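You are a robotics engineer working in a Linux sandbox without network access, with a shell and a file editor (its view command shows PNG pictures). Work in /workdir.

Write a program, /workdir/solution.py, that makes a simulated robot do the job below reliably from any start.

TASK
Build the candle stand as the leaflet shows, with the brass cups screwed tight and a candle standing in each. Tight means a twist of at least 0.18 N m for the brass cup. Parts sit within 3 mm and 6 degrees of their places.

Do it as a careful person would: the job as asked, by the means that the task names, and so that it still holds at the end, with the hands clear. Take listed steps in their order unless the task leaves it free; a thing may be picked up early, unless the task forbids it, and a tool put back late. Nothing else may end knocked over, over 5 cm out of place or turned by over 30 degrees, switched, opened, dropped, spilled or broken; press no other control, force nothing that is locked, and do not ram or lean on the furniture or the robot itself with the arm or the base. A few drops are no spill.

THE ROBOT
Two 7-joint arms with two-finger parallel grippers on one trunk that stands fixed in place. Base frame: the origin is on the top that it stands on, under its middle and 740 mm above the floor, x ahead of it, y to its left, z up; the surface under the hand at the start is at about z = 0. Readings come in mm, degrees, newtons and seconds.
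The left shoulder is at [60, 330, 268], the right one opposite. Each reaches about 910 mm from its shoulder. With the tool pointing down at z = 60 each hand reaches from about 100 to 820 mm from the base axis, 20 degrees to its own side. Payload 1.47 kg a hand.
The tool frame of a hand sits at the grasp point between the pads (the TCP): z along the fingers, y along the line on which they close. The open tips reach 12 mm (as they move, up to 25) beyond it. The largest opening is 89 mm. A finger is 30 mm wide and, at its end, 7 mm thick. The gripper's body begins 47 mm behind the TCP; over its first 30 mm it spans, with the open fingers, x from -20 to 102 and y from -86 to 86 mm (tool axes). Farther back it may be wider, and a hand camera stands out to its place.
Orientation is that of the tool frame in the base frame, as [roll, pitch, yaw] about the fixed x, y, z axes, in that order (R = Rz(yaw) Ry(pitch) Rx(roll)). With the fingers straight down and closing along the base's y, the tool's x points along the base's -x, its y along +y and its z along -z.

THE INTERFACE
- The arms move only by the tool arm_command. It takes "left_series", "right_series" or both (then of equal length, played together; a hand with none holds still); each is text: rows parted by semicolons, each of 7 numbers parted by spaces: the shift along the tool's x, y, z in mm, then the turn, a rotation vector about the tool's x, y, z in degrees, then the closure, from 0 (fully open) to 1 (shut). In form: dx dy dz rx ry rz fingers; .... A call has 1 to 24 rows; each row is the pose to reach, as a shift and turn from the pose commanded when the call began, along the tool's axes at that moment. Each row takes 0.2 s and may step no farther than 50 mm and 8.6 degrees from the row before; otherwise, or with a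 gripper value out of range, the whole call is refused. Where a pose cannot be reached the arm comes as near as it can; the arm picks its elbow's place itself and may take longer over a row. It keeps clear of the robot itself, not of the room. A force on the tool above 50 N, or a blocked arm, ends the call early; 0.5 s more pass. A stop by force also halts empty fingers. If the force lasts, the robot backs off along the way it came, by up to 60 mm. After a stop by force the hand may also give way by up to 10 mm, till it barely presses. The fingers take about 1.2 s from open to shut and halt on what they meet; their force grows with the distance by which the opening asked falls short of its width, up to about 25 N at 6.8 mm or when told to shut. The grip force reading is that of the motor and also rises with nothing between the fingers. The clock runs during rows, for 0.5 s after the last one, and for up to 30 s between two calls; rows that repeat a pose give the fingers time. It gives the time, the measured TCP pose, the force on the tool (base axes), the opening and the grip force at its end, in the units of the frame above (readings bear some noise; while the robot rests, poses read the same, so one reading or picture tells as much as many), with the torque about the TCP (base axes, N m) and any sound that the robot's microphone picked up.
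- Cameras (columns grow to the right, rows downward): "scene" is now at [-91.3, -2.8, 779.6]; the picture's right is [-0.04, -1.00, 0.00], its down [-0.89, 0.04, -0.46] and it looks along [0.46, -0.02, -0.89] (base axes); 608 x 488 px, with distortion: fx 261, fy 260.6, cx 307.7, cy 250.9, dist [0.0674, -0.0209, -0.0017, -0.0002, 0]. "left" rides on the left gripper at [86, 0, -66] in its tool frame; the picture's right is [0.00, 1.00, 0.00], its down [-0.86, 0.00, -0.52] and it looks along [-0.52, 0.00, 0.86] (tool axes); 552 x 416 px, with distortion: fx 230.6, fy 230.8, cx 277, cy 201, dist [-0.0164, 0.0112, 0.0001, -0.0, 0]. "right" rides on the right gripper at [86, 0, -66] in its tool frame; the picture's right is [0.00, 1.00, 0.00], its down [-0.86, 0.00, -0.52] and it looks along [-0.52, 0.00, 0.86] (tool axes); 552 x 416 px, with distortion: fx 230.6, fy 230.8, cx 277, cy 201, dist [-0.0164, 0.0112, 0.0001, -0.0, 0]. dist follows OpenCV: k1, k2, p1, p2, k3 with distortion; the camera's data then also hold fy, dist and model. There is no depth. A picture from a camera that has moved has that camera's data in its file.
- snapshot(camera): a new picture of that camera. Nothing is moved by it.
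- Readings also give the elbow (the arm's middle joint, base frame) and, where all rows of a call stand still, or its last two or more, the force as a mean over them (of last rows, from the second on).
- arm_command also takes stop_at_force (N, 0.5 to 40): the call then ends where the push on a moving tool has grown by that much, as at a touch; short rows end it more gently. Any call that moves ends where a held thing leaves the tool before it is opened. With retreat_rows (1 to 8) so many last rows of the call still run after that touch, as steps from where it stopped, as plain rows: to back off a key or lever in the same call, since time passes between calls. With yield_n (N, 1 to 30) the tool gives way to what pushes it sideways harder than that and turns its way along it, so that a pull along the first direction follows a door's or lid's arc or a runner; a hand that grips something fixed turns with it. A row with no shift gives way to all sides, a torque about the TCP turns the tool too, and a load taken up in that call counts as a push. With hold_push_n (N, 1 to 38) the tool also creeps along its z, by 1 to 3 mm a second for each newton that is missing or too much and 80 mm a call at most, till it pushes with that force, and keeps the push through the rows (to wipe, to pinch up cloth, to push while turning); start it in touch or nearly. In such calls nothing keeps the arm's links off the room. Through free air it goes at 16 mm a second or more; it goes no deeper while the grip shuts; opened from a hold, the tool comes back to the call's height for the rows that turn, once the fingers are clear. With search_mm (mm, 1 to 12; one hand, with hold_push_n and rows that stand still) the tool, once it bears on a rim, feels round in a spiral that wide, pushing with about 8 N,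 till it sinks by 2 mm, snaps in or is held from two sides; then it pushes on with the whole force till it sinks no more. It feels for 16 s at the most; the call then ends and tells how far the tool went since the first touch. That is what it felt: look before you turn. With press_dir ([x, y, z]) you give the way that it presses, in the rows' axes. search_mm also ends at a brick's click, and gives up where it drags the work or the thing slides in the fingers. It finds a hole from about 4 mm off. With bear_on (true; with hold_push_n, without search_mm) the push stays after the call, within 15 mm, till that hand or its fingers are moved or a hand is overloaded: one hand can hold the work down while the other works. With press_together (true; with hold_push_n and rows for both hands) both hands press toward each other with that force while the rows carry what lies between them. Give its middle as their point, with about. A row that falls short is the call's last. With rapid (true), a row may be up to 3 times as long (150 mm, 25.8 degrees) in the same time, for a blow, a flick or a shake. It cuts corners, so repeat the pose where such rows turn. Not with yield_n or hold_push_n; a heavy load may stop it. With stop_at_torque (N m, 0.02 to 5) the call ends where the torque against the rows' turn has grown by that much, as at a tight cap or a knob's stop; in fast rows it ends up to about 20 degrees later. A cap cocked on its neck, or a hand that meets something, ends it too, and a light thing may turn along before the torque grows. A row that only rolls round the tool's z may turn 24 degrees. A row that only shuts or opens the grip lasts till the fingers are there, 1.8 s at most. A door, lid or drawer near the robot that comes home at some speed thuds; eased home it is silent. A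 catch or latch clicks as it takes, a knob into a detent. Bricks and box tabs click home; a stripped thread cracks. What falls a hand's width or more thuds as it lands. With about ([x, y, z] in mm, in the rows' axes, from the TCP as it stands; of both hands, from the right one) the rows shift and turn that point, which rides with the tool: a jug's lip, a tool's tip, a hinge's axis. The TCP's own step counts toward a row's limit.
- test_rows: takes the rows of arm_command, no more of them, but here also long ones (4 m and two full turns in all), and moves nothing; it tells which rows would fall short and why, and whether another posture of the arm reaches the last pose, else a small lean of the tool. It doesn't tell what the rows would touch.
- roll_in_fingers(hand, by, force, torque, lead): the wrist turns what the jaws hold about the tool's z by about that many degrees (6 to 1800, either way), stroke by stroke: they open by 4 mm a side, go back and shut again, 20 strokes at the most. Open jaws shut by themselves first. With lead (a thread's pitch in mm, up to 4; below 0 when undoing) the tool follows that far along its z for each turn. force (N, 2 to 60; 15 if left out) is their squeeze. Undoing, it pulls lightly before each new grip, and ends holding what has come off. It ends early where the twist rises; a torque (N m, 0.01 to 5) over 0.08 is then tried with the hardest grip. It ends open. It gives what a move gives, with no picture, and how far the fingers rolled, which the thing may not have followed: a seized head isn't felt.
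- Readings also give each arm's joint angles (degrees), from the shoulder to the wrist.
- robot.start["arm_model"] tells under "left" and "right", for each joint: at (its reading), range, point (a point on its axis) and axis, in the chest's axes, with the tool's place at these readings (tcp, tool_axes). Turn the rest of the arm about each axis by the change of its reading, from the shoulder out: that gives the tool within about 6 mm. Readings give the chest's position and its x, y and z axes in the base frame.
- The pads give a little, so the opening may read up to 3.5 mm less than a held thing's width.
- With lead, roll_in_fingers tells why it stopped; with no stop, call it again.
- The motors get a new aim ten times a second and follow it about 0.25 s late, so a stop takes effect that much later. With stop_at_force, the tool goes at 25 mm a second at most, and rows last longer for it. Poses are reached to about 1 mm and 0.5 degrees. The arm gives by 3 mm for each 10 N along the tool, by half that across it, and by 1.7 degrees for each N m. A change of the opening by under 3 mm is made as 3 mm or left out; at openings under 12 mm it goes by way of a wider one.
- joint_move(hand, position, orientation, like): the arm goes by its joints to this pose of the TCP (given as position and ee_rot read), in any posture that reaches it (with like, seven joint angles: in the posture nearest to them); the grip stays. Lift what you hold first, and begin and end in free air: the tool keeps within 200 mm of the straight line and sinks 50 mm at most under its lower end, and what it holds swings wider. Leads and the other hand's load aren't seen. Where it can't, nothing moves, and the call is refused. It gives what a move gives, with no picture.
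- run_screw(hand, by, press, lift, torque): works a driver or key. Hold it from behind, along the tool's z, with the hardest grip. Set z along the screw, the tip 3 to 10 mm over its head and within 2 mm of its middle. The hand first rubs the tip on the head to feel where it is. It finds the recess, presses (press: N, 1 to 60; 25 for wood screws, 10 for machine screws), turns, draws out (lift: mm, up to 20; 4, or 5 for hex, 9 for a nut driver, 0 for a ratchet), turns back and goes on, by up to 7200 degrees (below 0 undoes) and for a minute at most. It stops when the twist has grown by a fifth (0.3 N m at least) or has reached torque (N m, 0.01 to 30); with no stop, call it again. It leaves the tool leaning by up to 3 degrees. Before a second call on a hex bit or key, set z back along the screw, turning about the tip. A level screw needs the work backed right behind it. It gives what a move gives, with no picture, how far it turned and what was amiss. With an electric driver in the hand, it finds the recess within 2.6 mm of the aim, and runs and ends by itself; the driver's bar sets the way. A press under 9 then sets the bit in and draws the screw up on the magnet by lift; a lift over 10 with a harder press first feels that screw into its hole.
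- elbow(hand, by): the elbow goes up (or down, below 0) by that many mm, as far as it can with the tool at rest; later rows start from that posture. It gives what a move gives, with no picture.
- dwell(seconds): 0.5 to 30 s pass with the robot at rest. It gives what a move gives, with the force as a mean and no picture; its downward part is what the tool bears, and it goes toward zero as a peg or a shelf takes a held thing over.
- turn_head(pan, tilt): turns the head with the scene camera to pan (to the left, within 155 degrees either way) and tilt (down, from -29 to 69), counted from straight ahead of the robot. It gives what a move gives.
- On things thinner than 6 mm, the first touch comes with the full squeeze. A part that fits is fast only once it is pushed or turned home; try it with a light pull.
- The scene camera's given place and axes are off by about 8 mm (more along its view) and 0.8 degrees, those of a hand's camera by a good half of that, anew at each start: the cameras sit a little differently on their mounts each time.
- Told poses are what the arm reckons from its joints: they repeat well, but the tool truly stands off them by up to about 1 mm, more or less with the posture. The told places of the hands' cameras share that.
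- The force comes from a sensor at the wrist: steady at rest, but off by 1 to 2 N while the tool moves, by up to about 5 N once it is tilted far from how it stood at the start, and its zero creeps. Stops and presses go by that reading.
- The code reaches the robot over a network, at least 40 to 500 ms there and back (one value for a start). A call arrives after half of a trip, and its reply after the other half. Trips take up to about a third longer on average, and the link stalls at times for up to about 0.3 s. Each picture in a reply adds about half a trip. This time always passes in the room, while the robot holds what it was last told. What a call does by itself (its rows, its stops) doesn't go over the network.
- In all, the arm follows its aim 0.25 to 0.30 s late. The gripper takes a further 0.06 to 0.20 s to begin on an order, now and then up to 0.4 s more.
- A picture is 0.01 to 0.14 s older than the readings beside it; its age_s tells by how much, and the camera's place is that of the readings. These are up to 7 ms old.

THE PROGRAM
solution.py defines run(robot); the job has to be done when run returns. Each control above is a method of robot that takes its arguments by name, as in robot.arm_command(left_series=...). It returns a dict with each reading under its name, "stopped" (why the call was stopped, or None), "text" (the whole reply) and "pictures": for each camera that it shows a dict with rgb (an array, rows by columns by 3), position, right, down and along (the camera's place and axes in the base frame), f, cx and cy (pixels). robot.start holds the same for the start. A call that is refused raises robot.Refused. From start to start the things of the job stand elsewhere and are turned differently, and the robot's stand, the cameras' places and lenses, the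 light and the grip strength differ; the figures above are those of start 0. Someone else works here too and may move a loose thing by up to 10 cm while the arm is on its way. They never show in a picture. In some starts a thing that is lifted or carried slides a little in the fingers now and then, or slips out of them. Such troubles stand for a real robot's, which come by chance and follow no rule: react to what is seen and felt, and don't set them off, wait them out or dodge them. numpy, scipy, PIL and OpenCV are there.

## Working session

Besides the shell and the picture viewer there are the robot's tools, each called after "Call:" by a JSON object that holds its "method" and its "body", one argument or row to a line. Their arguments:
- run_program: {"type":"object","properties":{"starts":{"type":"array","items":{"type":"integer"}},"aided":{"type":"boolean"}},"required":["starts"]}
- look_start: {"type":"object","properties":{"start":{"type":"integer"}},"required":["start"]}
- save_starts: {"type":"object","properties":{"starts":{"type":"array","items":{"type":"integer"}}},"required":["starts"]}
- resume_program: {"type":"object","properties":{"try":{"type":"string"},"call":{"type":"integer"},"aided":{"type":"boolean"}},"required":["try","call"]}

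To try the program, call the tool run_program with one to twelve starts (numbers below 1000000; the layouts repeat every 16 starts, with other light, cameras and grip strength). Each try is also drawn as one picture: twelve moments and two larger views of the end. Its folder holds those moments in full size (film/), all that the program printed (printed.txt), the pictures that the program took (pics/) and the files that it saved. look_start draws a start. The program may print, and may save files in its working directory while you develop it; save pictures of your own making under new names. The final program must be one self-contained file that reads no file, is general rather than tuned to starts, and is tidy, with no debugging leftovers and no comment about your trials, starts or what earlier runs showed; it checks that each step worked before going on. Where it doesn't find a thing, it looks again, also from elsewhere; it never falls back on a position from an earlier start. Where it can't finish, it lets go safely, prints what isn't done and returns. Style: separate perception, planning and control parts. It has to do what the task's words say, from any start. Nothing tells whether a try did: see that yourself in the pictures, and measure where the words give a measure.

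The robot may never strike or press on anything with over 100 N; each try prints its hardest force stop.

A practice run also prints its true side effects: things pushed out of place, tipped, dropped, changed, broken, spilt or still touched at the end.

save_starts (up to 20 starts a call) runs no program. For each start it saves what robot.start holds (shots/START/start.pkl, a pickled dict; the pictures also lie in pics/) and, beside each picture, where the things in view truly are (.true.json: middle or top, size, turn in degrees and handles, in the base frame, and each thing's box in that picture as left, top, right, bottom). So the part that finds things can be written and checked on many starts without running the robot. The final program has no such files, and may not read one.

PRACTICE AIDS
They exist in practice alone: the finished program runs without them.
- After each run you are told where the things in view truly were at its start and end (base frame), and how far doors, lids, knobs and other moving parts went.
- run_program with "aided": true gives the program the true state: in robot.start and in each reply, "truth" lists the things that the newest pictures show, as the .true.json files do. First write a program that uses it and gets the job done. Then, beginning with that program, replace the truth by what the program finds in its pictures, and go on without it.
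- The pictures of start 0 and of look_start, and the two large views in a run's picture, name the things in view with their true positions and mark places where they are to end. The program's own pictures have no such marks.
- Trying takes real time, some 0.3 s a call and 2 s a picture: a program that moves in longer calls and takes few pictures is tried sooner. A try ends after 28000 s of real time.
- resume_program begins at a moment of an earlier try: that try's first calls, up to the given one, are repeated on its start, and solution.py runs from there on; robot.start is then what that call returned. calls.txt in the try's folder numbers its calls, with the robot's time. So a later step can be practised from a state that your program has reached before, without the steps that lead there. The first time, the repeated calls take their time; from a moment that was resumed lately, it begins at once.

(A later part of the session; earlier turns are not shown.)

View /workdir/dev/v1.png

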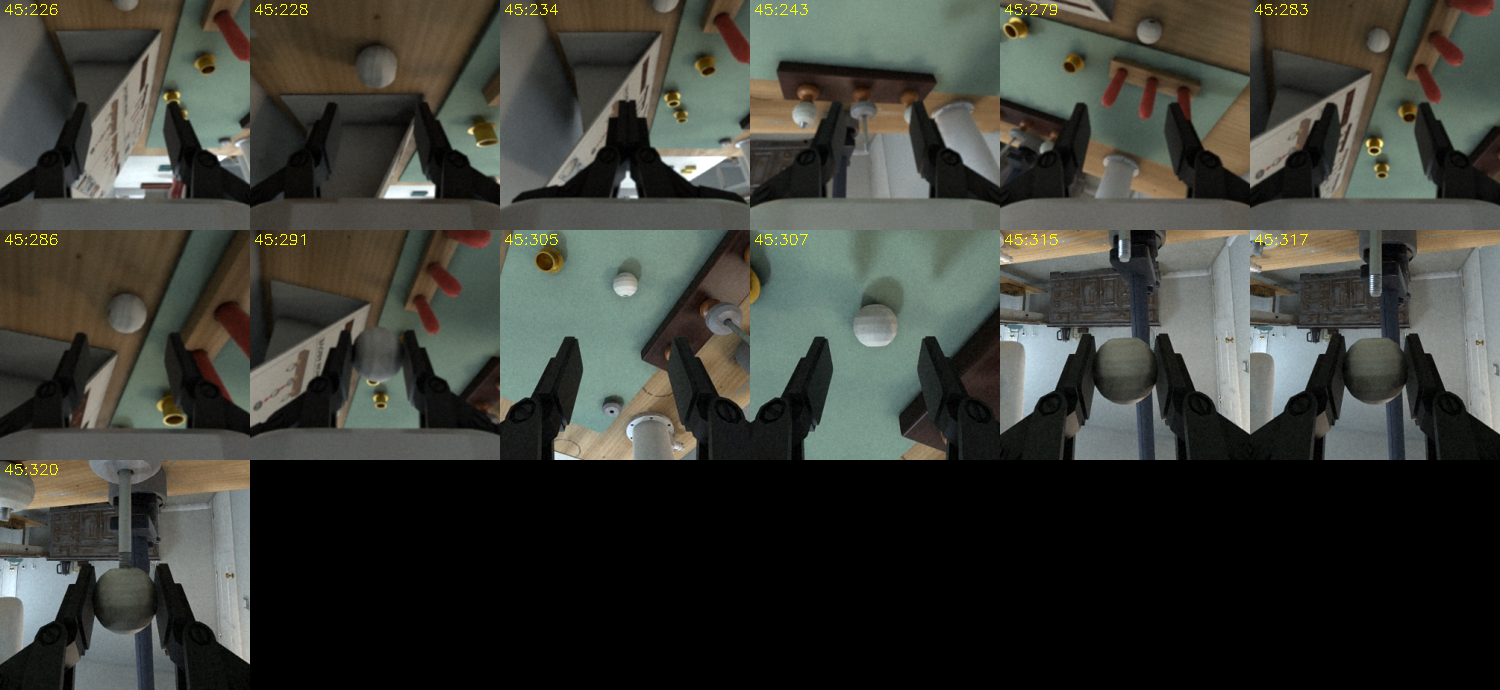

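View /workdir/dev/v2.png

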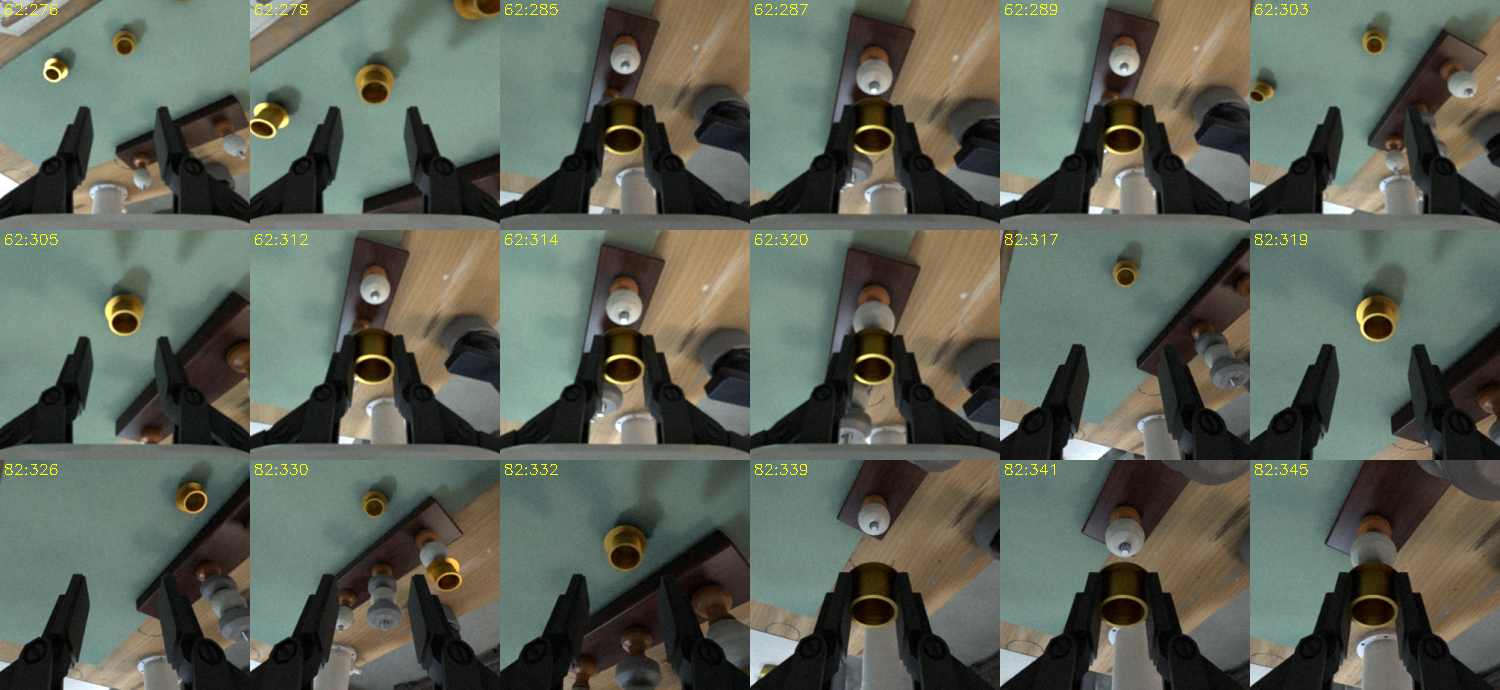

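View /workdir/dev/v3.png

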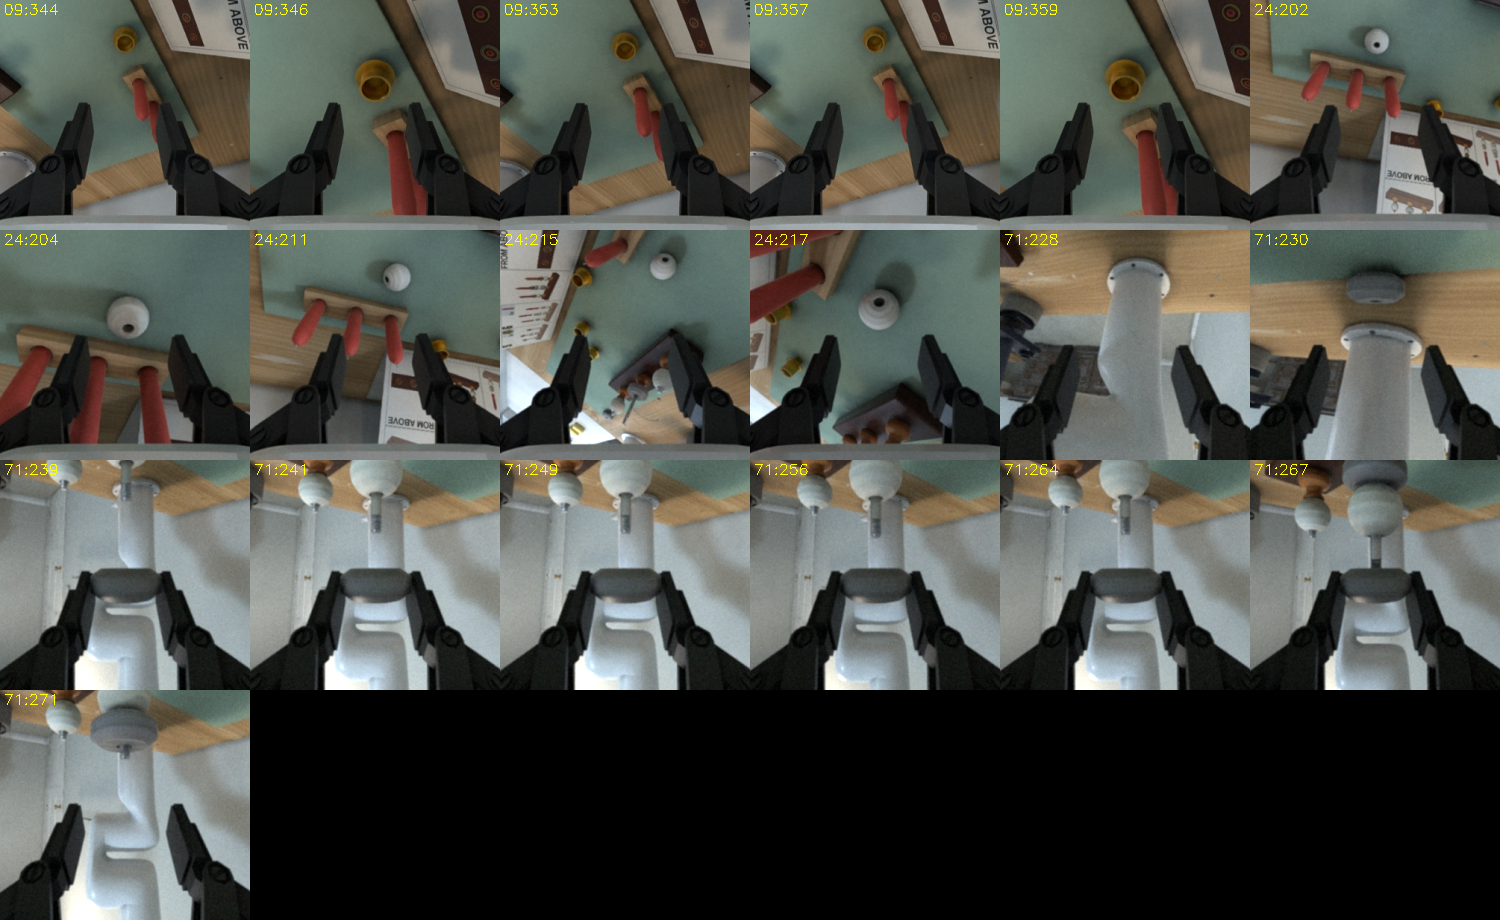

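```bash
cd /workdir && ls src && wc -l src/*.py && grep -n "^def \|^class \|^    def " solution.py | sed -n 1,260p
```

```text
a_common.py
b_vision.py
c_detect.py
d_world.py
e_plan.py
f_control.py
g_job.py
   195 src/a_common.py
   220 src/b_vision.py
   407 src/c_detect.py
   269 src/d_world.py
   658 src/e_plan.py
   135 src/f_control.py
   569 src/g_job.py
  2453 total
27:def unit(v):
31:def turn(vector):
36:def turn_vector(matrix):
40:def angle_between(a, b):
44:def swing(a, b):
52:def nearest_rotation(matrix):
57:class Pose:
60:    def __init__(self, p=(0, 0, 0), R=np.eye(3)):
64:    def __matmul__(self, other):
67:    def apply(self, points):
70:    def local(self, points):
73:    def inverse(self):
76:    def shifted(self, by):
79:    def nudged(self, step):
84:    def axis(self):
88:    def tilt(self):
92:def lathe(*profile):
98:def block(xs, ys, zs):
107:class Shape:
116:    def __post_init__(self):
119:    def moved(self, by):
149:def rod_feet(stand):
154:class Seat:
161:    def head(self):
165:    def middle(self):
169:    def entry(self):
174:    def started(self):
179:    def tolerance(self):
183:    def __str__(self):
187:def leaflet_seats():
202:def sample(image, pixels):
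207:class View:
210:    def __init__(self, picture, mount):
228:    def remount(self, mount):
231:    def project(self, points, camera=None):
235:    def ray(self, pixel):
238:    def at_height(self, pixel, z):
242:    def scale(self, point):
246:    def without(self, clouds):
257:    def unshaded(self):
263:    def shows(self, pixels):
270:def hull_samples(view, cloud, spacing):
285:def contour(view, shape, pose):
311:def edge_profiles(view, paint, points, normals, dark, reach):
326:def best_shift(view, shape, pose, reach):
339:def edge_offsets(view, paint, points, normals, dark, reach):
353:def fit(targets, start, freedom, prior=None, reaches=(4, 3, 2, 1.5, 1.5)):
387:def leeway(shift, rise, lean, spin=0.0):
393:def finger_tip(opening):
398:def hand_clouds(opening, slack):
428:def board_tint(views):
436:def classify(view, tint):
453:def top_view(view, image, z):
462:def fused_top_view(views, paints, z):
468:def annulus(inner, outer):
475:def peaks(score, least, apart):
485:def blob_score(view, paint, heights):
493:def upright_candles(views):
501:def inside_rectangle(frame, half, xy):
507:class Board:
513:    def inside(self, xy):
517:    def on_base(self, xy, margin=0.0):
520:    def ground(self, xy, margin=0.0):
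524:    def resting(self, shape, xy, R=np.eye(3)):
531:def largest_patch(mask):
538:def rectangle(points, z):
544:def find_board(views):
552:class Room:
560:def find_room(views, board):
583:def paint_share(targets, pose):
600:def bore_direction(view, centre):
609:def facing_bore(views, pose):
625:def squared_to_ends(view, pose):
631:    def merit(roll):
639:class Sighting:
645:def rated_fit(targets, start, freedom, prior=None):
651:def fit_part(views, kind, start, freedom, prior=None):
661:def appraise(views, kind, start, freedom, prior=None):
667:def distinct(sightings):
676:def centred(view, shape, pose, reach):
682:def leaning_axes(kind):
689:def examine_upright(views, kind, xy, board):
696:def examine(views, kind, xy, board):
712:def find_parts(views, board, wanted, kinds, look=examine):
733:def examine_candle(views, near):
739:def standing_candles(views, board, rack):
741:    def foot(xy):
747:def lying_candles(views, board):
761:def find_held(view, tool, kind, expected):
771:    def fitted(guess, doubtful_way, along, across, lean):
777:    def merit(found):
796:def rod_shape(rod, foot):
801:def base_target(view, pose):
813:def rough_base(views):
825:def in_front(clouds, view, subject):
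827:    def away(point):
834:class Shot:
842:class Camera:
845:    def __init__(self):
848:    def develop(self, shot, subject=None):
857:    def balance(self, shots):
860:    def calibrate(self, shots, board):
886:def centre_pixel(view, shape, pose, reach):
895:def adjust_mount(sights, guess):
897:    def misses(values):
907:def clouds_of(kind, pose):
911:class World:
914:    def __init__(self):
924:    def next_seat(self):
928:    def ground(self):
931:    def needed(self, kind):
936:    def seat_next(self):
940:    def seat_pose(self, seat):
943:    def on_stand(self, stand):
950:    def seated_clouds(self, stand):
953:    def rod_targets(self, views, rod):
964:    def stand_targets(self, views, pose):
969:    def find_stand(self, views):
985:    def track_stand(self, views, rod):
994:    def height_on_rod(self, views, seat):
1012:    def open_ground(self, xy):
1019:    def clear_of_stand(self, view, subject=None):
1023:    def find_loose(self, views):
1039:    def forget(self, part):
1043:    def doubts(self, part):
1046:    def missing(self):
1049:    def refit(self, view, part, reach):
1075:    def notice(self, view):
1101:def other_side(side):
1105:def hand_pose(side, position, heading, lean=0.0):
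1118:def line_of_balls(a, b, radius):
1123:def part_balls(kind, pose):
1131:def rod_balls(stand, rod):
1142:def box(xs, ys, zs, frame=Pose()):
1148:def box_distance(local, half):
1153:def hand_boxes(opening):
1167:def tip_points(opening):
1173:def ground_gap(board, points):
1178:def balls_apart(balls, others):
1185:class Obstacles:
1192:    def box_gap(self, points):
1195:    def hand_gap(self, p, R, opening):
1206:    def ball_gap(self, balls):
1211:def obstacles_of(world, idle_arm, but_part=None, but_rod=None, but_stand=False):
1232:class Arm:
1235:    def __init__(self, side, start):
1244:    def frames(self, q):
1255:    def follow(self, q, p, R, rounds=5, elbow_up=False):
1271:    def reach(self, p, R):
1280:    def posture(self, pose):
1284:    def pose(self, q):
1288:    def balls(self, q, whole=False):
1300:    def gap(self, q, obstacles, opening, load=None):
1310:def waypoints(arm, first, last, top):
1320:def blends(arm, start, goal):
1329:def route(arm, start, goal, obstacles, opening, load=None, barred=()):
1331:    def free(a, b):
1364:class Dive:
1373:def plan_dives(arm, goals, backs, obstacles, opening, hang, now, margin=MARGINS[0]):
1397:class Hold:
1411:class Grasp:
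1419:    def opening(self):
1422:    def holds(self, opening):
1428:def pad_grips(hold, pitch):
1440:def deep_and_shallow(grips):
1446:def grasps(part, board):
1471:def rough_grasps(part, board):
1487:def way_in(tool):
1493:def way_to(kind, tool):
1497:def off_body(kind, place):
1505:def off_ground(board, tool, width):
1511:def gripped(tool, part, grasp):
1518:def out_of_sight(tool, place):
1523:def touched(grip, up, by):
1529:def pitch_of(grip):
1533:def is_steep(grip):
1538:def can_seat(kind, grip):
1545:def hang_of(kind):
1549:def release_height(seat, grip, width):
1563:def plan_seating(arm, world, seat, grip, width, obstacles, now):
1576:def free_spots(world, obstacles, kind):
1587:def plan_set_down(arm, world, kind, grip, width, obstacles, now):
1591:    def tool_at(spot, attitude):
1594:    def cost(attitude):
1612:def by_ease_of_retaking(arm, world, kind, grip, dives, obstacles, now):
1628:class Fetch:
1639:def alike(a, b):
1643:def plan_fetch(arm, world, part, seat, idle_arm, rest, now, barred, margin):
1651:    def onward_cost(grasp):
1675:def plan_stroke(arm, q, obstacles, opening):
1691:def stands_firmly(world):
1701:def level_places(world):
1707:    def room(pose):
1710:    def moved(shift, spin):
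1713:    def passable(shift, spin):
1730:def plan_stand_move(arm, world, place, obstacles, now):
1740:def aligned(tool, grip, place, axis):
1750:class Setback(Exception):
1753:    def __init__(self, reason, survey=False):
1758:class Refusal(Setback):
1762:class Link:
1765:    def __init__(self, robot):
1768:    def call(self, control, **arguments):
1777:class Hand:
1780:    def __init__(self, link, side):
1784:    def reading(self, name):
1788:    def pose(self):
1793:    def posture(self):
1797:    def opening(self):
1800:    def snapshot(self):
1804:    def row_to(self, goal):
1807:    def series(self, rows):
1811:    def run(self, rows, **options):
1819:    def can_reach(self, poses):
1823:    def glide(self, goal, step=28.0, **options):
1834:    def move(self, goal, **options):
1840:    def swing(self, pose, posture):
1850:    def open_to(self, opening):
1854:    def shut(self):
1857:    def stir(self, down, radius, rows):
1865:    def roll(self, angle, sink, **options):
1873:    def twist(self):
1887:class Load:
1895:class Job:
1896:    def __init__(self, robot):
1908:    def obstacles(self, side, **but):
1912:    def carried(self, side):
1915:    def load_balls(self, side):
1919:    def rise(self, side):
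1930:    def travel(self, side, pose, posture):
1946:    def rest_posture(self, side, rest):
1949:    def resting_arm(self, side, rest):
1952:    def rest(self, side, rest=0):
1956:    def go_to_first(self, side, dives):
1965:    def snapshot(self, side):
1971:    def look(self, side, subject=None):
1974:    def look_round(self, lookouts):
1992:    def survey(self):
2013:    def learn_room(self, shots):
2029:    def check_load(self):
2036:    def look_at_load(self):
2046:    def look_at_part(self, fetch, goal, reach):
2067:    def check_stand(self, views, rod):
2071:    def look_at_rod(self, side, seat):
2080:    def hold(self, load):
2083:    def choose_fetch(self, seat):
2096:    def take(self, fetch):
2128:    def set_down(self):
2151:    def carry_to(self, seat):
2166:    def depth_on(self, seat):
2171:    def tool_at(self, seat, depth):
2176:    def sight(self, seat, views):
2184:    def is_on(self, seat):
2192:    def engage(self, seat):
2219:    def lower(self, seat):
2233:    def regrip(self, seat):
2262:    def screw(self, side, seat):
2288:    def tighten(hand, zero):
2298:    def mount(self, seat):
2327:    def level_stand(self):
```

```bash
cd /workdir && sed -n 1748,2428p solution.py
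```

```text
# ======================================================================================

class Setback(Exception):
    """A step did not work out, so the job has to look again."""

    def __init__(self, reason, survey=False):
        super().__init__(reason)
        self.survey = survey


class Refusal(Setback):
    """The robot would not make a move."""


class Link:
    """The robot and its latest readings."""

    def __init__(self, robot):
        self.robot, self.readings = robot, robot.start

    def call(self, control, **arguments):
        """Runs a control; returns why it was stopped, or None."""
        try:
            self.readings = getattr(self.robot, control)(**arguments)
        except self.robot.Refused as refusal:
            raise Refusal(f'a move was refused ({refusal})') from refusal
        return self.readings['stopped']


class Hand:
    """The moves of one hand. Its aim is the pose last commanded, from which the rows of a call count."""

    def __init__(self, link, side):
        self.link, self.side = link, side
        self.aim, self.closure = self.pose, 0.0

    def reading(self, name):
        return np.array(self.link.readings[f'{self.side}_{name}'], float)

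    @property
    def pose(self):
        facing = Rotation.from_euler('xyz', self.reading('ee_rot'), degrees=True)
        return Pose(self.reading('position'), facing.as_matrix())

    @property
    def posture(self):
        return self.reading('joint angles')

    @property
    def opening(self):
        return float(self.reading('width'))

    def snapshot(self):
        reply = self.link.robot.snapshot(camera=self.side)
        return Shot(reply['pictures'][self.side], self.pose, self.opening)

    def row_to(self, goal):
        return np.r_[self.aim.local(goal.p), turn_vector(self.aim.R.T @ goal.R)]

    def series(self, rows):
        text = '; '.join(' '.join(f'{value:.3f}' for value in (*row, self.closure)) for row in rows)
        return {f'{self.side}_series': text}

    def run(self, rows, **options):
        """Plays some rows; returns why they were stopped, or None."""
        stopped = self.link.call('arm_command', **self.series(rows), **options)
        self.aim = self.aim @ Pose().nudged(rows[-1])
        if stopped or 'yield_n' in options or np.linalg.norm(self.aim.p - self.pose.p) > 8:
            self.aim = self.pose
        return stopped

    def can_reach(self, poses):
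        reply = self.link.robot.test_rows(**self.series([self.row_to(pose) for pose in poses]))
        return f'{self.side} hand would fall short' not in reply

    def glide(self, goal, step=28.0, **options):
        """Goes straight toward a goal; returns why it was stopped, or None."""
        whole = self.row_to(goal)
        count = int(max(np.linalg.norm(whole[:3]) / step, np.linalg.norm(whole[3:]) / 7)) + 1
        for left in range(count, 0, -24):
            row = self.row_to(goal) / left
            stopped = self.run([row * k for k in range(1, min(left, 24) + 1)], **options)
            if stopped:
                return stopped
        return None

    def move(self, goal, **options):
        """Goes straight to a goal that nothing should keep it from."""
        stopped = self.glide(goal, **options)
        if stopped or np.linalg.norm(self.pose.p - goal.p) > 4:
            raise Setback(f'the {self.side} hand did not get through ({stopped})')

    def swing(self, pose, posture):
        """Goes to a pose by the joints."""
        angles = Rotation.from_matrix(pose.R).as_euler('xyz', degrees=True)
        stopped = self.link.call('joint_move', hand=self.side, position=pose.p.tolist(), orientation=angles.tolist(),
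                                 like=posture.tolist())
        self.aim = pose
        if stopped or np.linalg.norm(self.pose.p - pose.p) > 6:
            self.aim = self.pose
            raise Setback(f'the {self.side} arm did not get through ({stopped})')

    def open_to(self, opening):
        self.closure = float(np.clip(1 - opening / FULL_OPENING, 0, 1))
        self.run([np.zeros(6)])

    def shut(self):
        self.open_to(0.0)

    def stir(self, down, radius, rows):
        """Presses lightly down while the tool spirals out and back, so that a hole near by can take the part."""
        across, steps = swing(Z, -down), np.arange(1, rows + 1)
        reach = radius * np.minimum(1, steps / 3) * (steps < rows)
        shifts = np.c_[reach * np.cos(steps * np.pi / 4), reach * np.sin(steps * np.pi / 4), 0 * steps] @ across.T
        self.run(np.c_[shifts @ self.aim.R, np.zeros((rows, 3))], hold_push_n=3, yield_n=2,
                 press_dir=(down @ self.aim.R).tolist())

    def roll(self, angle, sink, **options):
        """Rolls about the tool's z and goes along it; returns how far it rolled and why it was stopped, or None."""
        before, count = self.aim, int(np.ceil(max(1, abs(angle) / STROKE_STEP, min(abs(angle) / 8, abs(sink) * 4))))
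        stopped = self.run(np.outer(np.arange(1, count + 1) / count, (0, 0, sink, 0, 0, angle)), **options)
        if stopped:
            angle = np.sign(angle) * ((np.sign(angle) * turn_vector(before.R.T @ self.aim.R)[2] + 30) % 360 - 30)
        return angle, stopped

    def twist(self):
        """The torque with which the hand turns something about the tool's z."""
        return -float(self.reading('torque') @ self.aim.axis)


# ======================================================================================
# The job
# ======================================================================================

TIGHT = 0.24    # N m, the least twist that is taken as tight; the task asks for 0.18
FIRM = 0.30     # N m, the twist that is aimed for


@dataclass
class Load:
    """A part in a hand."""
    side: str
    kind: str
    grip: Pose
    width: float


class Job:
    def __init__(self, robot):
        self.link = Link(robot)
        self.hands = {side: Hand(self.link, side) for side in ('right', 'left')}
        self.arms = {side: Arm(side, robot.start) for side in self.hands}
        self.cameras = {side: Camera() for side in self.hands}
        self.world = World()
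        self.load = None
        self.last_side = 'right'
        self.barred = {side: [] for side in self.hands}

    # ---- Getting about

    def obstacles(self, side, **but):
        idle = other_side(side)
        return obstacles_of(self.world, self.arms[idle].balls(self.hands[idle].posture[None], whole=True)[0], **but)

    def carried(self, side):
        return self.load if self.load and self.load.side == side else None

    def load_balls(self, side):
        load = self.carried(side)
        return load and part_balls(load.kind, load.grip)

    def rise(self, side):
        """Takes a hand up to cruising height, at first by the way that leads out from between things."""
        hand, load = self.hands[side], self.carried(side)
        height = self.obstacles(side).top + 20 + (hang_of(load.kind) if load else 20)
        if hand.aim.p[2] < height - 30:
            out = way_in(hand.aim) + (off_body(load.kind, hand.aim.apply(load.grip.p)) if load else 0)
            if np.linalg.norm(out[:2]) > 3:
                hand.move(hand.aim.shifted(out))
        if hand.aim.p[2] < height - 5:
            hand.move(hand.aim.shifted(Z * (height - hand.aim.p[2])))

    def travel(self, side, pose, posture):
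        """Swings an arm to a pose by a free way; tells whether there was one."""
        arm, hand, refused = self.arms[side], self.hands[side], []
        self.last_side = side
        while np.abs(hand.posture - posture).max() > 6 or np.linalg.norm(hand.aim.p - pose.p) > 0.1:
            way = route(arm, hand.posture, posture, self.obstacles(side), hand.opening, self.load_balls(side), refused)
            if way is None or len(refused) > 2:
                return False
            try:
                for leg, q in enumerate(way, 1):
                    hand.swing(pose if leg == len(way) else arm.pose(q), q)
                break
            except Refusal:
                refused.append((hand.posture, q))
        return True

    def rest_posture(self, side, rest):
        return self.arms[side].posture(hand_pose(side, *RESTS[rest]))

    def resting_arm(self, side, rest):
        return self.arms[side].balls(self.rest_posture(side, rest)[None], whole=True)[0]

    def rest(self, side, rest=0):
        if not self.travel(side, hand_pose(side, *RESTS[rest]), self.rest_posture(side, rest)):
            raise Setback(f'the {side} arm has no free way to its resting place')

    def go_to_first(self, side, dives):
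        """Goes to the hover of the first of these dives that the arm can make."""
        for dive in dives[:5]:
            if self.travel(side, dive.hover, dive.posture) and self.hands[side].can_reach([dive.near, dive.goal]):
                return dive
        return None

    # ---- Looking

    def snapshot(self, side):
        shot, load = self.hands[side].snapshot(), self.carried(side)
        if load:
            shot.load = clouds_of(load.kind, shot.tool @ load.grip)
        return shot

    def look(self, side, subject=None):
        return self.cameras[side].develop(self.snapshot(side), subject)

    def look_round(self, lookouts):
        """Pictures from each hand at these lookouts, raised where something is in the way."""
        shots = {side: [] for side in self.hands}
        order = sorted(self.hands, key=lambda side: np.linalg.norm(self.hands[side].pose.p - ARM_FEET[side]))
        self.rest(order[0])
        for side in reversed(order):
            arm, hand, obstacles, load = self.arms[side], self.hands[side], self.obstacles(side), self.load_balls(side)
            for lookout in lookouts:
                for lift in (0, 60, 120):
                    pose = hand_pose(side, *lookout).shifted(Z * lift)
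                    posture = arm.posture(pose)
                    if (posture is not None and arm.gap(posture[None], obstacles, hand.opening, load)[0] > 15
                            and self.travel(side, pose, posture)):
                        shots[side].append(self.snapshot(side))
                        break
            self.rest(side)
        return shots

    def survey(self):
        """Finds everything on the table anew; looks from further places if something is missing."""
        world, shots = self.world, {side: [] for side in self.hands}
        for side, hand in self.hands.items():
            if hand.closure > 0 and not self.carried(side):
                hand.open_to(FULL_OPENING)
        for lookouts in (LOOKOUTS, OTHER_LOOKOUTS):
            for side, taken in self.look_round(lookouts).items():
                shots[side] += taken
            if world.room is None and not self.learn_room(shots):
                continue
            views = [self.cameras[side].develop(shot) for side in shots for shot in shots[side]]
            if world.find_stand(views):
                if not self.load:
                    world.rider = world.height_on_rod(views, world.next_seat)
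                world.find_loose(views)
                if not world.missing():
                    return
        if world.stand is None:
            raise Setback('the stand was not found', survey=True)

    def learn_room(self, shots):
        """Calibrates the cameras and finds the board and the walls; tells whether that worked."""
        def views():
            return [self.cameras[side].develop(shot) for side in shots for shot in shots[side]]

        if not all(shots.values()):
            return False
        for side, camera in self.cameras.items():
            camera.balance(shots[side])
        board = find_board(views())
        if board is None or not all([camera.calibrate(shots[side], board) for side, camera in self.cameras.items()]):
            return False
        self.world.board = find_board(views())
        self.world.room = find_room(views(), self.world.board)
        return True

    def check_load(self):
        """Makes sure that the part is still in the fingers."""
        load = self.load
        if abs(self.hands[load.side].opening - load.width) > 0.45 * load.width:
            self.hold(None)
            raise Setback(f'the {load.kind} slipped out of the fingers')

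    def look_at_load(self):
        """Finds how the part lies in the fingers; returns the view of what is behind it."""
        load, hand = self.load, self.hands[self.load.side]
        self.check_load()
        view = self.cameras[load.side].develop(hand.snapshot(), hand.pose.p)
        grip, quality = find_held(view, hand.pose, load.kind, load.grip)
        if quality > 0.45:
            load.grip = grip
        return view.without(clouds_of(load.kind, hand.pose @ load.grip))

    def look_at_part(self, fetch, goal, reach):
        """Checks that a part and its surroundings are as planned for; returns the dive to this goal, made to fit."""
        world, side, part, hand = self.world, fetch.side, fetch.part, self.hands[fetch.side]
        before, view = part.pose, self.look(side, part.pose.p)
        there = world.refit(view, part, reach)
        if not there:
            world.forget(part)
        world.notice(view.without(ROBOT_CLOUDS))
        if not there:
            raise Setback(f'the {part.kind} is not where it was')
        now = Pose(part.pose.p, before.R) if fetch.grasp.rough else part.pose
        width = np.ptp(part.pose.apply(SHAPES[part.kind].cloud) @ goal.R[:, 1])
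        if (fetch.grasp.rough and width > fetch.grasp.width + 8) or angle_between(now.axis, before.axis) > 15:
            raise Setback(f'the {part.kind} does not lie as it seemed to')
        goal = off_ground(world.ground, now @ before.inverse() @ goal, fetch.grasp.width)
        dive, = plan_dives(self.arms[side], [goal], way_to(part.kind, goal), self.obstacles(side, but_part=part),
                           hand.opening, hang_of(part.kind), hand.posture, fetch.margin - 2)
        if dive is None:
            raise Setback(f'something is in the way of the {part.kind}')
        return dive

    def check_stand(self, views, rod):
        if not self.world.track_stand(views, rod):
            raise Setback('the stand is not where it was', survey=True)

    def look_at_rod(self, side, seat):
        """Finds whether a part is on the rod of this seat, and how high."""
        world = self.world
        view = self.look(side, world.seat_pose(seat).p)
        self.check_stand([view], seat.rod)
        world.rider = world.height_on_rod([view], seat)

    # ---- Fetching

    def hold(self, load):
        self.load, self.world.in_hand = load, load is not None

    def choose_fetch(self, seat):
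        world = self.world
        for margin, rest in itertools.product(MARGINS, range(len(RESTS))):
            plans = []
            for side, arm in self.arms.items():
                plans += [plan_fetch(arm, world, part, seat, self.resting_arm(other_side(side), rest), rest,
                                     self.hands[side].posture, self.barred[side], margin)
< truncated lines 343-368 >
...d.open_to(grasp.opening)
                raise Setback(f'the fingers did not close properly on the {part.kind}')
        except Setback:
            self.barred[side].append(grasp.tool)
            self.world.forget(part)
            raise
        self.world.loose.remove(part)
        self.hold(Load(side, part.kind, gripped(hand.pose, part, grasp), hand.opening))
        aside = off_body(part.kind, part.pose.p)
        hand.move(dive.near.shifted(aside), step=14)
        hand.move(dive.hover.shifted(aside))
        self.check_load()

    def set_down(self):
        """Puts the part in the hand down on a free place of the board."""
        load, world = self.load, self.world
        side, hand = load.side, self.hands[load.side]
        self.look_at_load()
        self.rise(side)
        arm, obstacles = self.arms[side], self.obstacles(side)
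        dives = plan_set_down(arm, world, load.kind, load.grip, load.width, obstacles, hand.posture)
        dives = by_ease_of_retaking(arm, world, load.kind, load.grip, dives, obstacles, hand.posture)
        dive = self.go_to_first(side, dives)
        if dive is None:
            raise Setback(f'there is no place to put the {load.kind} down')
        hand.move(dive.near, step=5, stop_at_force=6)
        self.check_load()
        hand.glide(dive.goal.shifted(Z * -0.5), step=3, stop_at_force=4)
        part = hand.pose @ load.grip
        hand.open_to(load.width + 16)
        self.hold(None)
        R = swing(Z, part.axis) if part.tilt > 15 else np.eye(3)
        world.loose.append(Sighting(load.kind, world.board.resting(SHAPES[load.kind], part.p, R), 0.9))
        hand.move(dive.near, step=14)
        hand.move(dive.hover)

    def carry_to(self, seat):
        """Brings a part over its seat, by way of the board if it cannot be taken with a fitting grip."""
        for _ in range(4):
            if not self.load:
                self.take(self.choose_fetch(seat))
            load, side = self.load, self.load.side
            dives = plan_seating(self.arms[side], self.world, seat, load.grip, load.width,
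                                 self.obstacles(side, but_rod=seat.rod), self.hands[side].posture)
            if self.go_to_first(side, dives):
                return
            self.set_down()
        raise Setback(f'no grip was found with which to seat the {seat.kind}')

    # ---- Seating

    def depth_on(self, seat):
        """How far the part in the hand is down on its rod or in its cup; below 0 while it is above."""
        home = self.world.seat_pose(seat)
        return seat.entry - float((self.hands[self.load.side].pose.apply(self.load.grip.p) - home.p) @ home.axis)

    def tool_at(self, seat, depth):
        """The pose in which the hand holds its part in line with a seat, at this depth."""
        home = self.world.seat_pose(seat)
        return aligned(self.hands[self.load.side].aim, self.load.grip, home.apply(Z * (seat.entry - depth)), home.axis)

    def sight(self, seat, views):
        """Measures the part in the hand and its rod in one more picture; the way down was planned for its grip."""
        planned = self.load.grip
        views.append(self.look_at_load())
        self.check_stand(views[-2:], seat.rod)
        if angle_between(self.load.grip.axis, planned.axis) > 10 or not can_seat(seat.kind, self.load.grip):
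            raise Setback(f'the {seat.kind} has turned in the fingers')

    def is_on(self, seat):
        """Whether a picture shows that the part in the hand went onto its rod or into its cup, and not past it."""
        load, grip = self.load, self.load.grip
        self.check_stand([self.look_at_load()], seat.rod)
        off = self.world.seat_pose(seat).local(self.hands[load.side].pose.apply(load.grip.p))[:2]
        load.grip = grip if seat.kind == 'candle' else load.grip
        return np.linalg.norm(off) < 8

    def engage(self, seat):
        """Gets the part started on its rod or in its cup, feeling for the way in if it catches.

        The camera is least sure along its own heading, so the later attempts aim a little to either side of that.
        """
        load, hand, views = self.load, self.hands[self.load.side], []
        self.sight(seat, views)
        for aside in (0, 0, 2.5, -2.5):
            hand.move(self.tool_at(seat, -LOOK_GAP))
            self.sight(seat, views)
            load.grip = load.grip.shifted(np.cross(Y, load.grip.axis) * aside)
            if not hand.glide(self.tool_at(seat, -3), step=5, stop_at_force=3):
                hand.glide(self.tool_at(seat, seat.started + 2), step=1, stop_at_force=3)
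            for radius, rows in ((1.2, 12), (2.3, 14)):
                if self.depth_on(seat) < seat.started:
                    hand.stir(-self.world.stand.axis, radius, rows)
            depth = self.depth_on(seat)
            if depth >= seat.started and self.is_on(seat) and (seat.kind == 'cup' or self.lower(seat)):
                return
            self.check_load()
            if depth < seat.started and not -1.5 < depth < 2.5:
                load.grip = touched(load.grip, self.world.stand.axis @ hand.pose.R, depth)
            hand.move(hand.aim.shifted(self.world.stand.axis * (self.depth_on(seat) + 6)), step=6)
            views = []
        self.set_down()
        raise Setback(f'the {seat} did not go on')

    def lower(self, seat):
        """Slides the part down as far as the hand can go with it; tells whether it is far enough on to be let go."""
        load, hand, down = self.load, self.hands[self.load.side], -self.world.stand.axis
        goal, bead = seat.entry - release_height(seat, load.grip, load.width), seat.kind in BEADS
        for force in (4, 4, 7, 7):
            stopped = hand.glide(hand.aim.shifted(down * (goal - self.depth_on(seat))), step=4 if bead else 2,
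                                 stop_at_force=force, yield_n=2)
            rest = goal - self.depth_on(seat)
            if rest < 10:
                return True
            if stopped:
                hand.stir(down, 0.7, 6)
        return self.depth_on(seat) > 20

    def regrip(self, seat):
        """Takes hold of the part that is on its rod but not yet home."""
        world, hold = self.world, HOLDS[seat.kind][0]
        grip = pad_grips(hold, 0.0)[0][1].inverse()
        plans = [(dive.cost, side, dive) for side, arm in self.arms.items()
                 for dive in plan_seating(arm, world, seat, grip, hold.width,
                                          obstacles_of(world, self.resting_arm(other_side(side), 0), but_rod=seat.rod),
                                          self.hands[side].posture)[:3]]
        for _, side, dive in sorted(plans, key=lambda plan: plan[0]):
            self.rest(other_side(side))
            if self.go_to_first(side, [dive]):
                break
        else:
            raise Setback(f'no hand can get at the {seat}')
        hand = self.hands[side]
        hand.open_to(hold.width + 18)
        self.look_at_rod(side, seat)
        if world.rider is None:
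            raise Setback(f'there is no {seat}')
        home = world.seat_pose(seat)
        height = max(world.rider + 2, release_height(seat, grip, hold.width))
        hand.move(aligned(hand.aim, grip, home.apply(Z * (seat.entry + LOOK_GAP)), home.axis))
        hand.move(aligned(hand.aim, grip, home.apply(Z * height), home.axis), step=5, stop_at_force=6)
        hand.shut()
        if abs(hand.opening - hold.width + 1) > 4:
            raise Setback(f'the fingers did not close properly on the {seat}')
        self.hold(Load(side, seat.kind, grip.shifted(Z * (height - world.rider)), hand.opening))
        world.rider = None

    def screw(self, side, seat):
        """Runs the cup in the hand down its thread, stroke by stroke, and tightens it."""
        hand, wide = self.hands[side], HOLDS['cup'][0].width + 9
        back, forth = plan_stroke(self.arms[side], hand.posture, self.obstacles(side, but_rod=seat.rod), wide)
        if back + forth < 60:
            raise Setback('there is no room to turn the cup')
        level, at, snug = hand.aim.p - hand.aim.axis * 1.5, 0.0, False
        hand.run([np.r_[Z * 1.0, 0, 0, 0]])
        for _ in range(int(2500 / (back + forth)) + 2):
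            if forth - at > 5:
                angle, snug = hand.roll(forth - at, THREAD_PITCH * (forth - at) / 360, stop_at_torque=0.1)
                at += angle
            hand.open_to(wide)
            start = float(np.clip(at, -back, forth - 60)) if snug else -back
            hand.roll(start - at, (level - hand.aim.p) @ hand.aim.axis)
            at, zero = start, hand.twist()
            hand.shut()
            if snug:
                angle, twist = self.tighten(hand, zero)
                at += angle
                if twist >= TIGHT:
                    print(f'The {seat} was tightened with {twist:.2f} N m.')
                    return
        raise Setback('the cup does not come tight')

    @staticmethod
    def tighten(hand, zero):
        """Turns a snug cup on in small steps, pressing the stand down; returns the angle and the greatest twist."""
        angle, most, spare = hand.roll(2, 4.0)[0], 0.0, 4
        while True:
            most = max(most, hand.twist() - zero)
            spare -= most >= TIGHT
            if most >= FIRM or spare == 0 or angle > 42:
                return angle, most
            angle += hand.roll(3 if most < 0.2 else 2, 0.15)[0]

    def mount(self, seat):
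        """Puts a part in its place on the stand and checks that it is there."""
        world = self.world
        if not self.load and world.rider is None:
            self.level_stand()
        if world.rider is not None and abs(world.rider) < seat.tolerance and seat.kind != 'cup':
            return world.seat_next()
        if world.rider is None:
            self.carry_to(seat)
            self.engage(seat)
        else:
            self.regrip(seat)
            if seat.kind != 'cup':
                self.lower(seat)
        load, side, hand = self.load, self.load.side, self.hands[self.load.side]
        self.hold(None)
        world.rider = 0.0
        if seat.kind == 'cup':
            self.screw(side, seat)
        hand.open_to(load.width + 14)
        axis = world.stand.axis
        top = world.seat_pose(seat).apply(Z * (seat.entry + SHAPES[seat.kind].height / 2))
        hand.move(hand.aim.shifted(axis * max(0.0, (top - hand.aim.p) @ axis + 35)))
        self.look_at_rod(side, seat)
        if world.rider is None or abs(world.rider) >= seat.tolerance:
            raise Setback(f'the {seat} is not in its place')
        self.rise(side)
        world.seat_next()

    def level_stand(self):
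        """If the stand hangs over the board's edge, lifts it by its middle rod and sets it flat on the board."""
        world = self.world
        if stands_firmly(world) or any(seat.rod == 1 and seat.head > 60 for seat in world.seated):
            return
        sides = sorted(self.hands, key=lambda side: np.linalg.norm(world.stand.p - ARM_FEET[side]))
        for place, side in itertools.product(level_places(world), sides):
            hand = self.hands[side]
            dives = plan_stand_move(self.arms[side], world, place, self.obstacles(side, but_stand=True), hand.posture)
            if dives:
                self.rest(other_side(side))
            if dives and self.go_to_first(side, dives[:1]):
                break
        else:
            return
        grip = world.stand.inverse() @ dives[0].goal
        hand.open_to(36)
        self.check_stand([self.look(side)], 1)
        hand.move(world.stand @ grip.shifted(Z * APPROACH))
        hand.move(world.stand @ grip, step=5, stop_at_force=6)
        hand.shut()
        held = Pose([*world.stand.p[:2], place.p[2] + 16], swing(world.stand.axis, Z) @ world.stand.R)
        try:
            if not 4 < hand.opening < 10:
                raise Setback('the fingers did not close on the middle rod', survey=True)
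            hand.move(held @ grip, step=4)
            hand.move((place @ grip).shifted(Z * 16), step=8)
        finally:
            hand.glide(hand.aim.shifted(Z * -24), step=2.5, stop_at_force=9)
            world.stand = Pose([*(hand.pose @ grip.inverse()).p[:2], place.p[2]], place.R)
            hand.open_to(36)
        hand.move(hand.aim.shifted(Z * 110))
        self.check_stand([self.look(side)], 1)

    # ---- The whole

    def recover(self, setback):
        """Raises the hand and brings the picture of the table up to date."""
        world, side = self.world, self.last_side
        hand = self.hands[side]
        if self.load and hand.opening < 0.55 * self.load.width:
            self.hold(None)
        if not self.load and hand.closure == 1:
            hand.open_to(max(hand.opening + 14, 50))
        self.rise(side)
        if world.stand and world.missing() and not setback.survey:
            view = self.look(side)
            if not self.load:
                world.rider = world.height_on_rod([view], world.next_seat)
            world.notice(view)
        if setback.survey or world.stand is None or world.missing():
            self.survey()

    def persist(self, step, *arguments, patience=16):
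        """Runs a step until it works; tells whether it did. Looking all over the table uses patience up faster."""
        setback = None
        while patience > 0:
            try:
                if setback:
                    self.recover(setback)
                step(*arguments)
                return True
            except Setback as trouble:
                setback = trouble
            patience -= 3 if setback.survey else 1
        print(f'Giving up: {setback}.')
        return False

    def build(self):
        if self.persist(self.survey, patience=8):
            while self.world.next_seat and self.persist(self.mount, self.world.next_seat):
                pass

    def let_go(self):
        """Puts down what is still held, on the spot if need be, and takes the hands clear."""
        if self.load:
            side, hand = self.load.side, self.hands[self.load.side]
            try:
                self.set_down()
            except Setback:
                hand.glide(hand.aim.shifted(Z * (BOARD_TOP - hand.aim.p[2])), step=5, stop_at_force=4)
                self.hold(None)
        for side in sorted(self.hands, key=lambda side: side != self.last_side):
            hand = self.hands[side]
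            try:
                if hand.closure == 1:
                    hand.open_to(hand.opening + 14)
                self.rise(side)
                self.rest(side)
            except Setback as trouble:
                print(f'Not done: clearing the hands, as {trouble}.')

    def report(self):
        undone = [f'Not done: the {seat}.' for seat in self.world.seats if seat not in self.world.seated]
        print('\n'.join(undone) or 'The candle stand is built.')


def run(robot):
    job = Job(robot)
    job.build()
    job.let_go()
    job.report()
```

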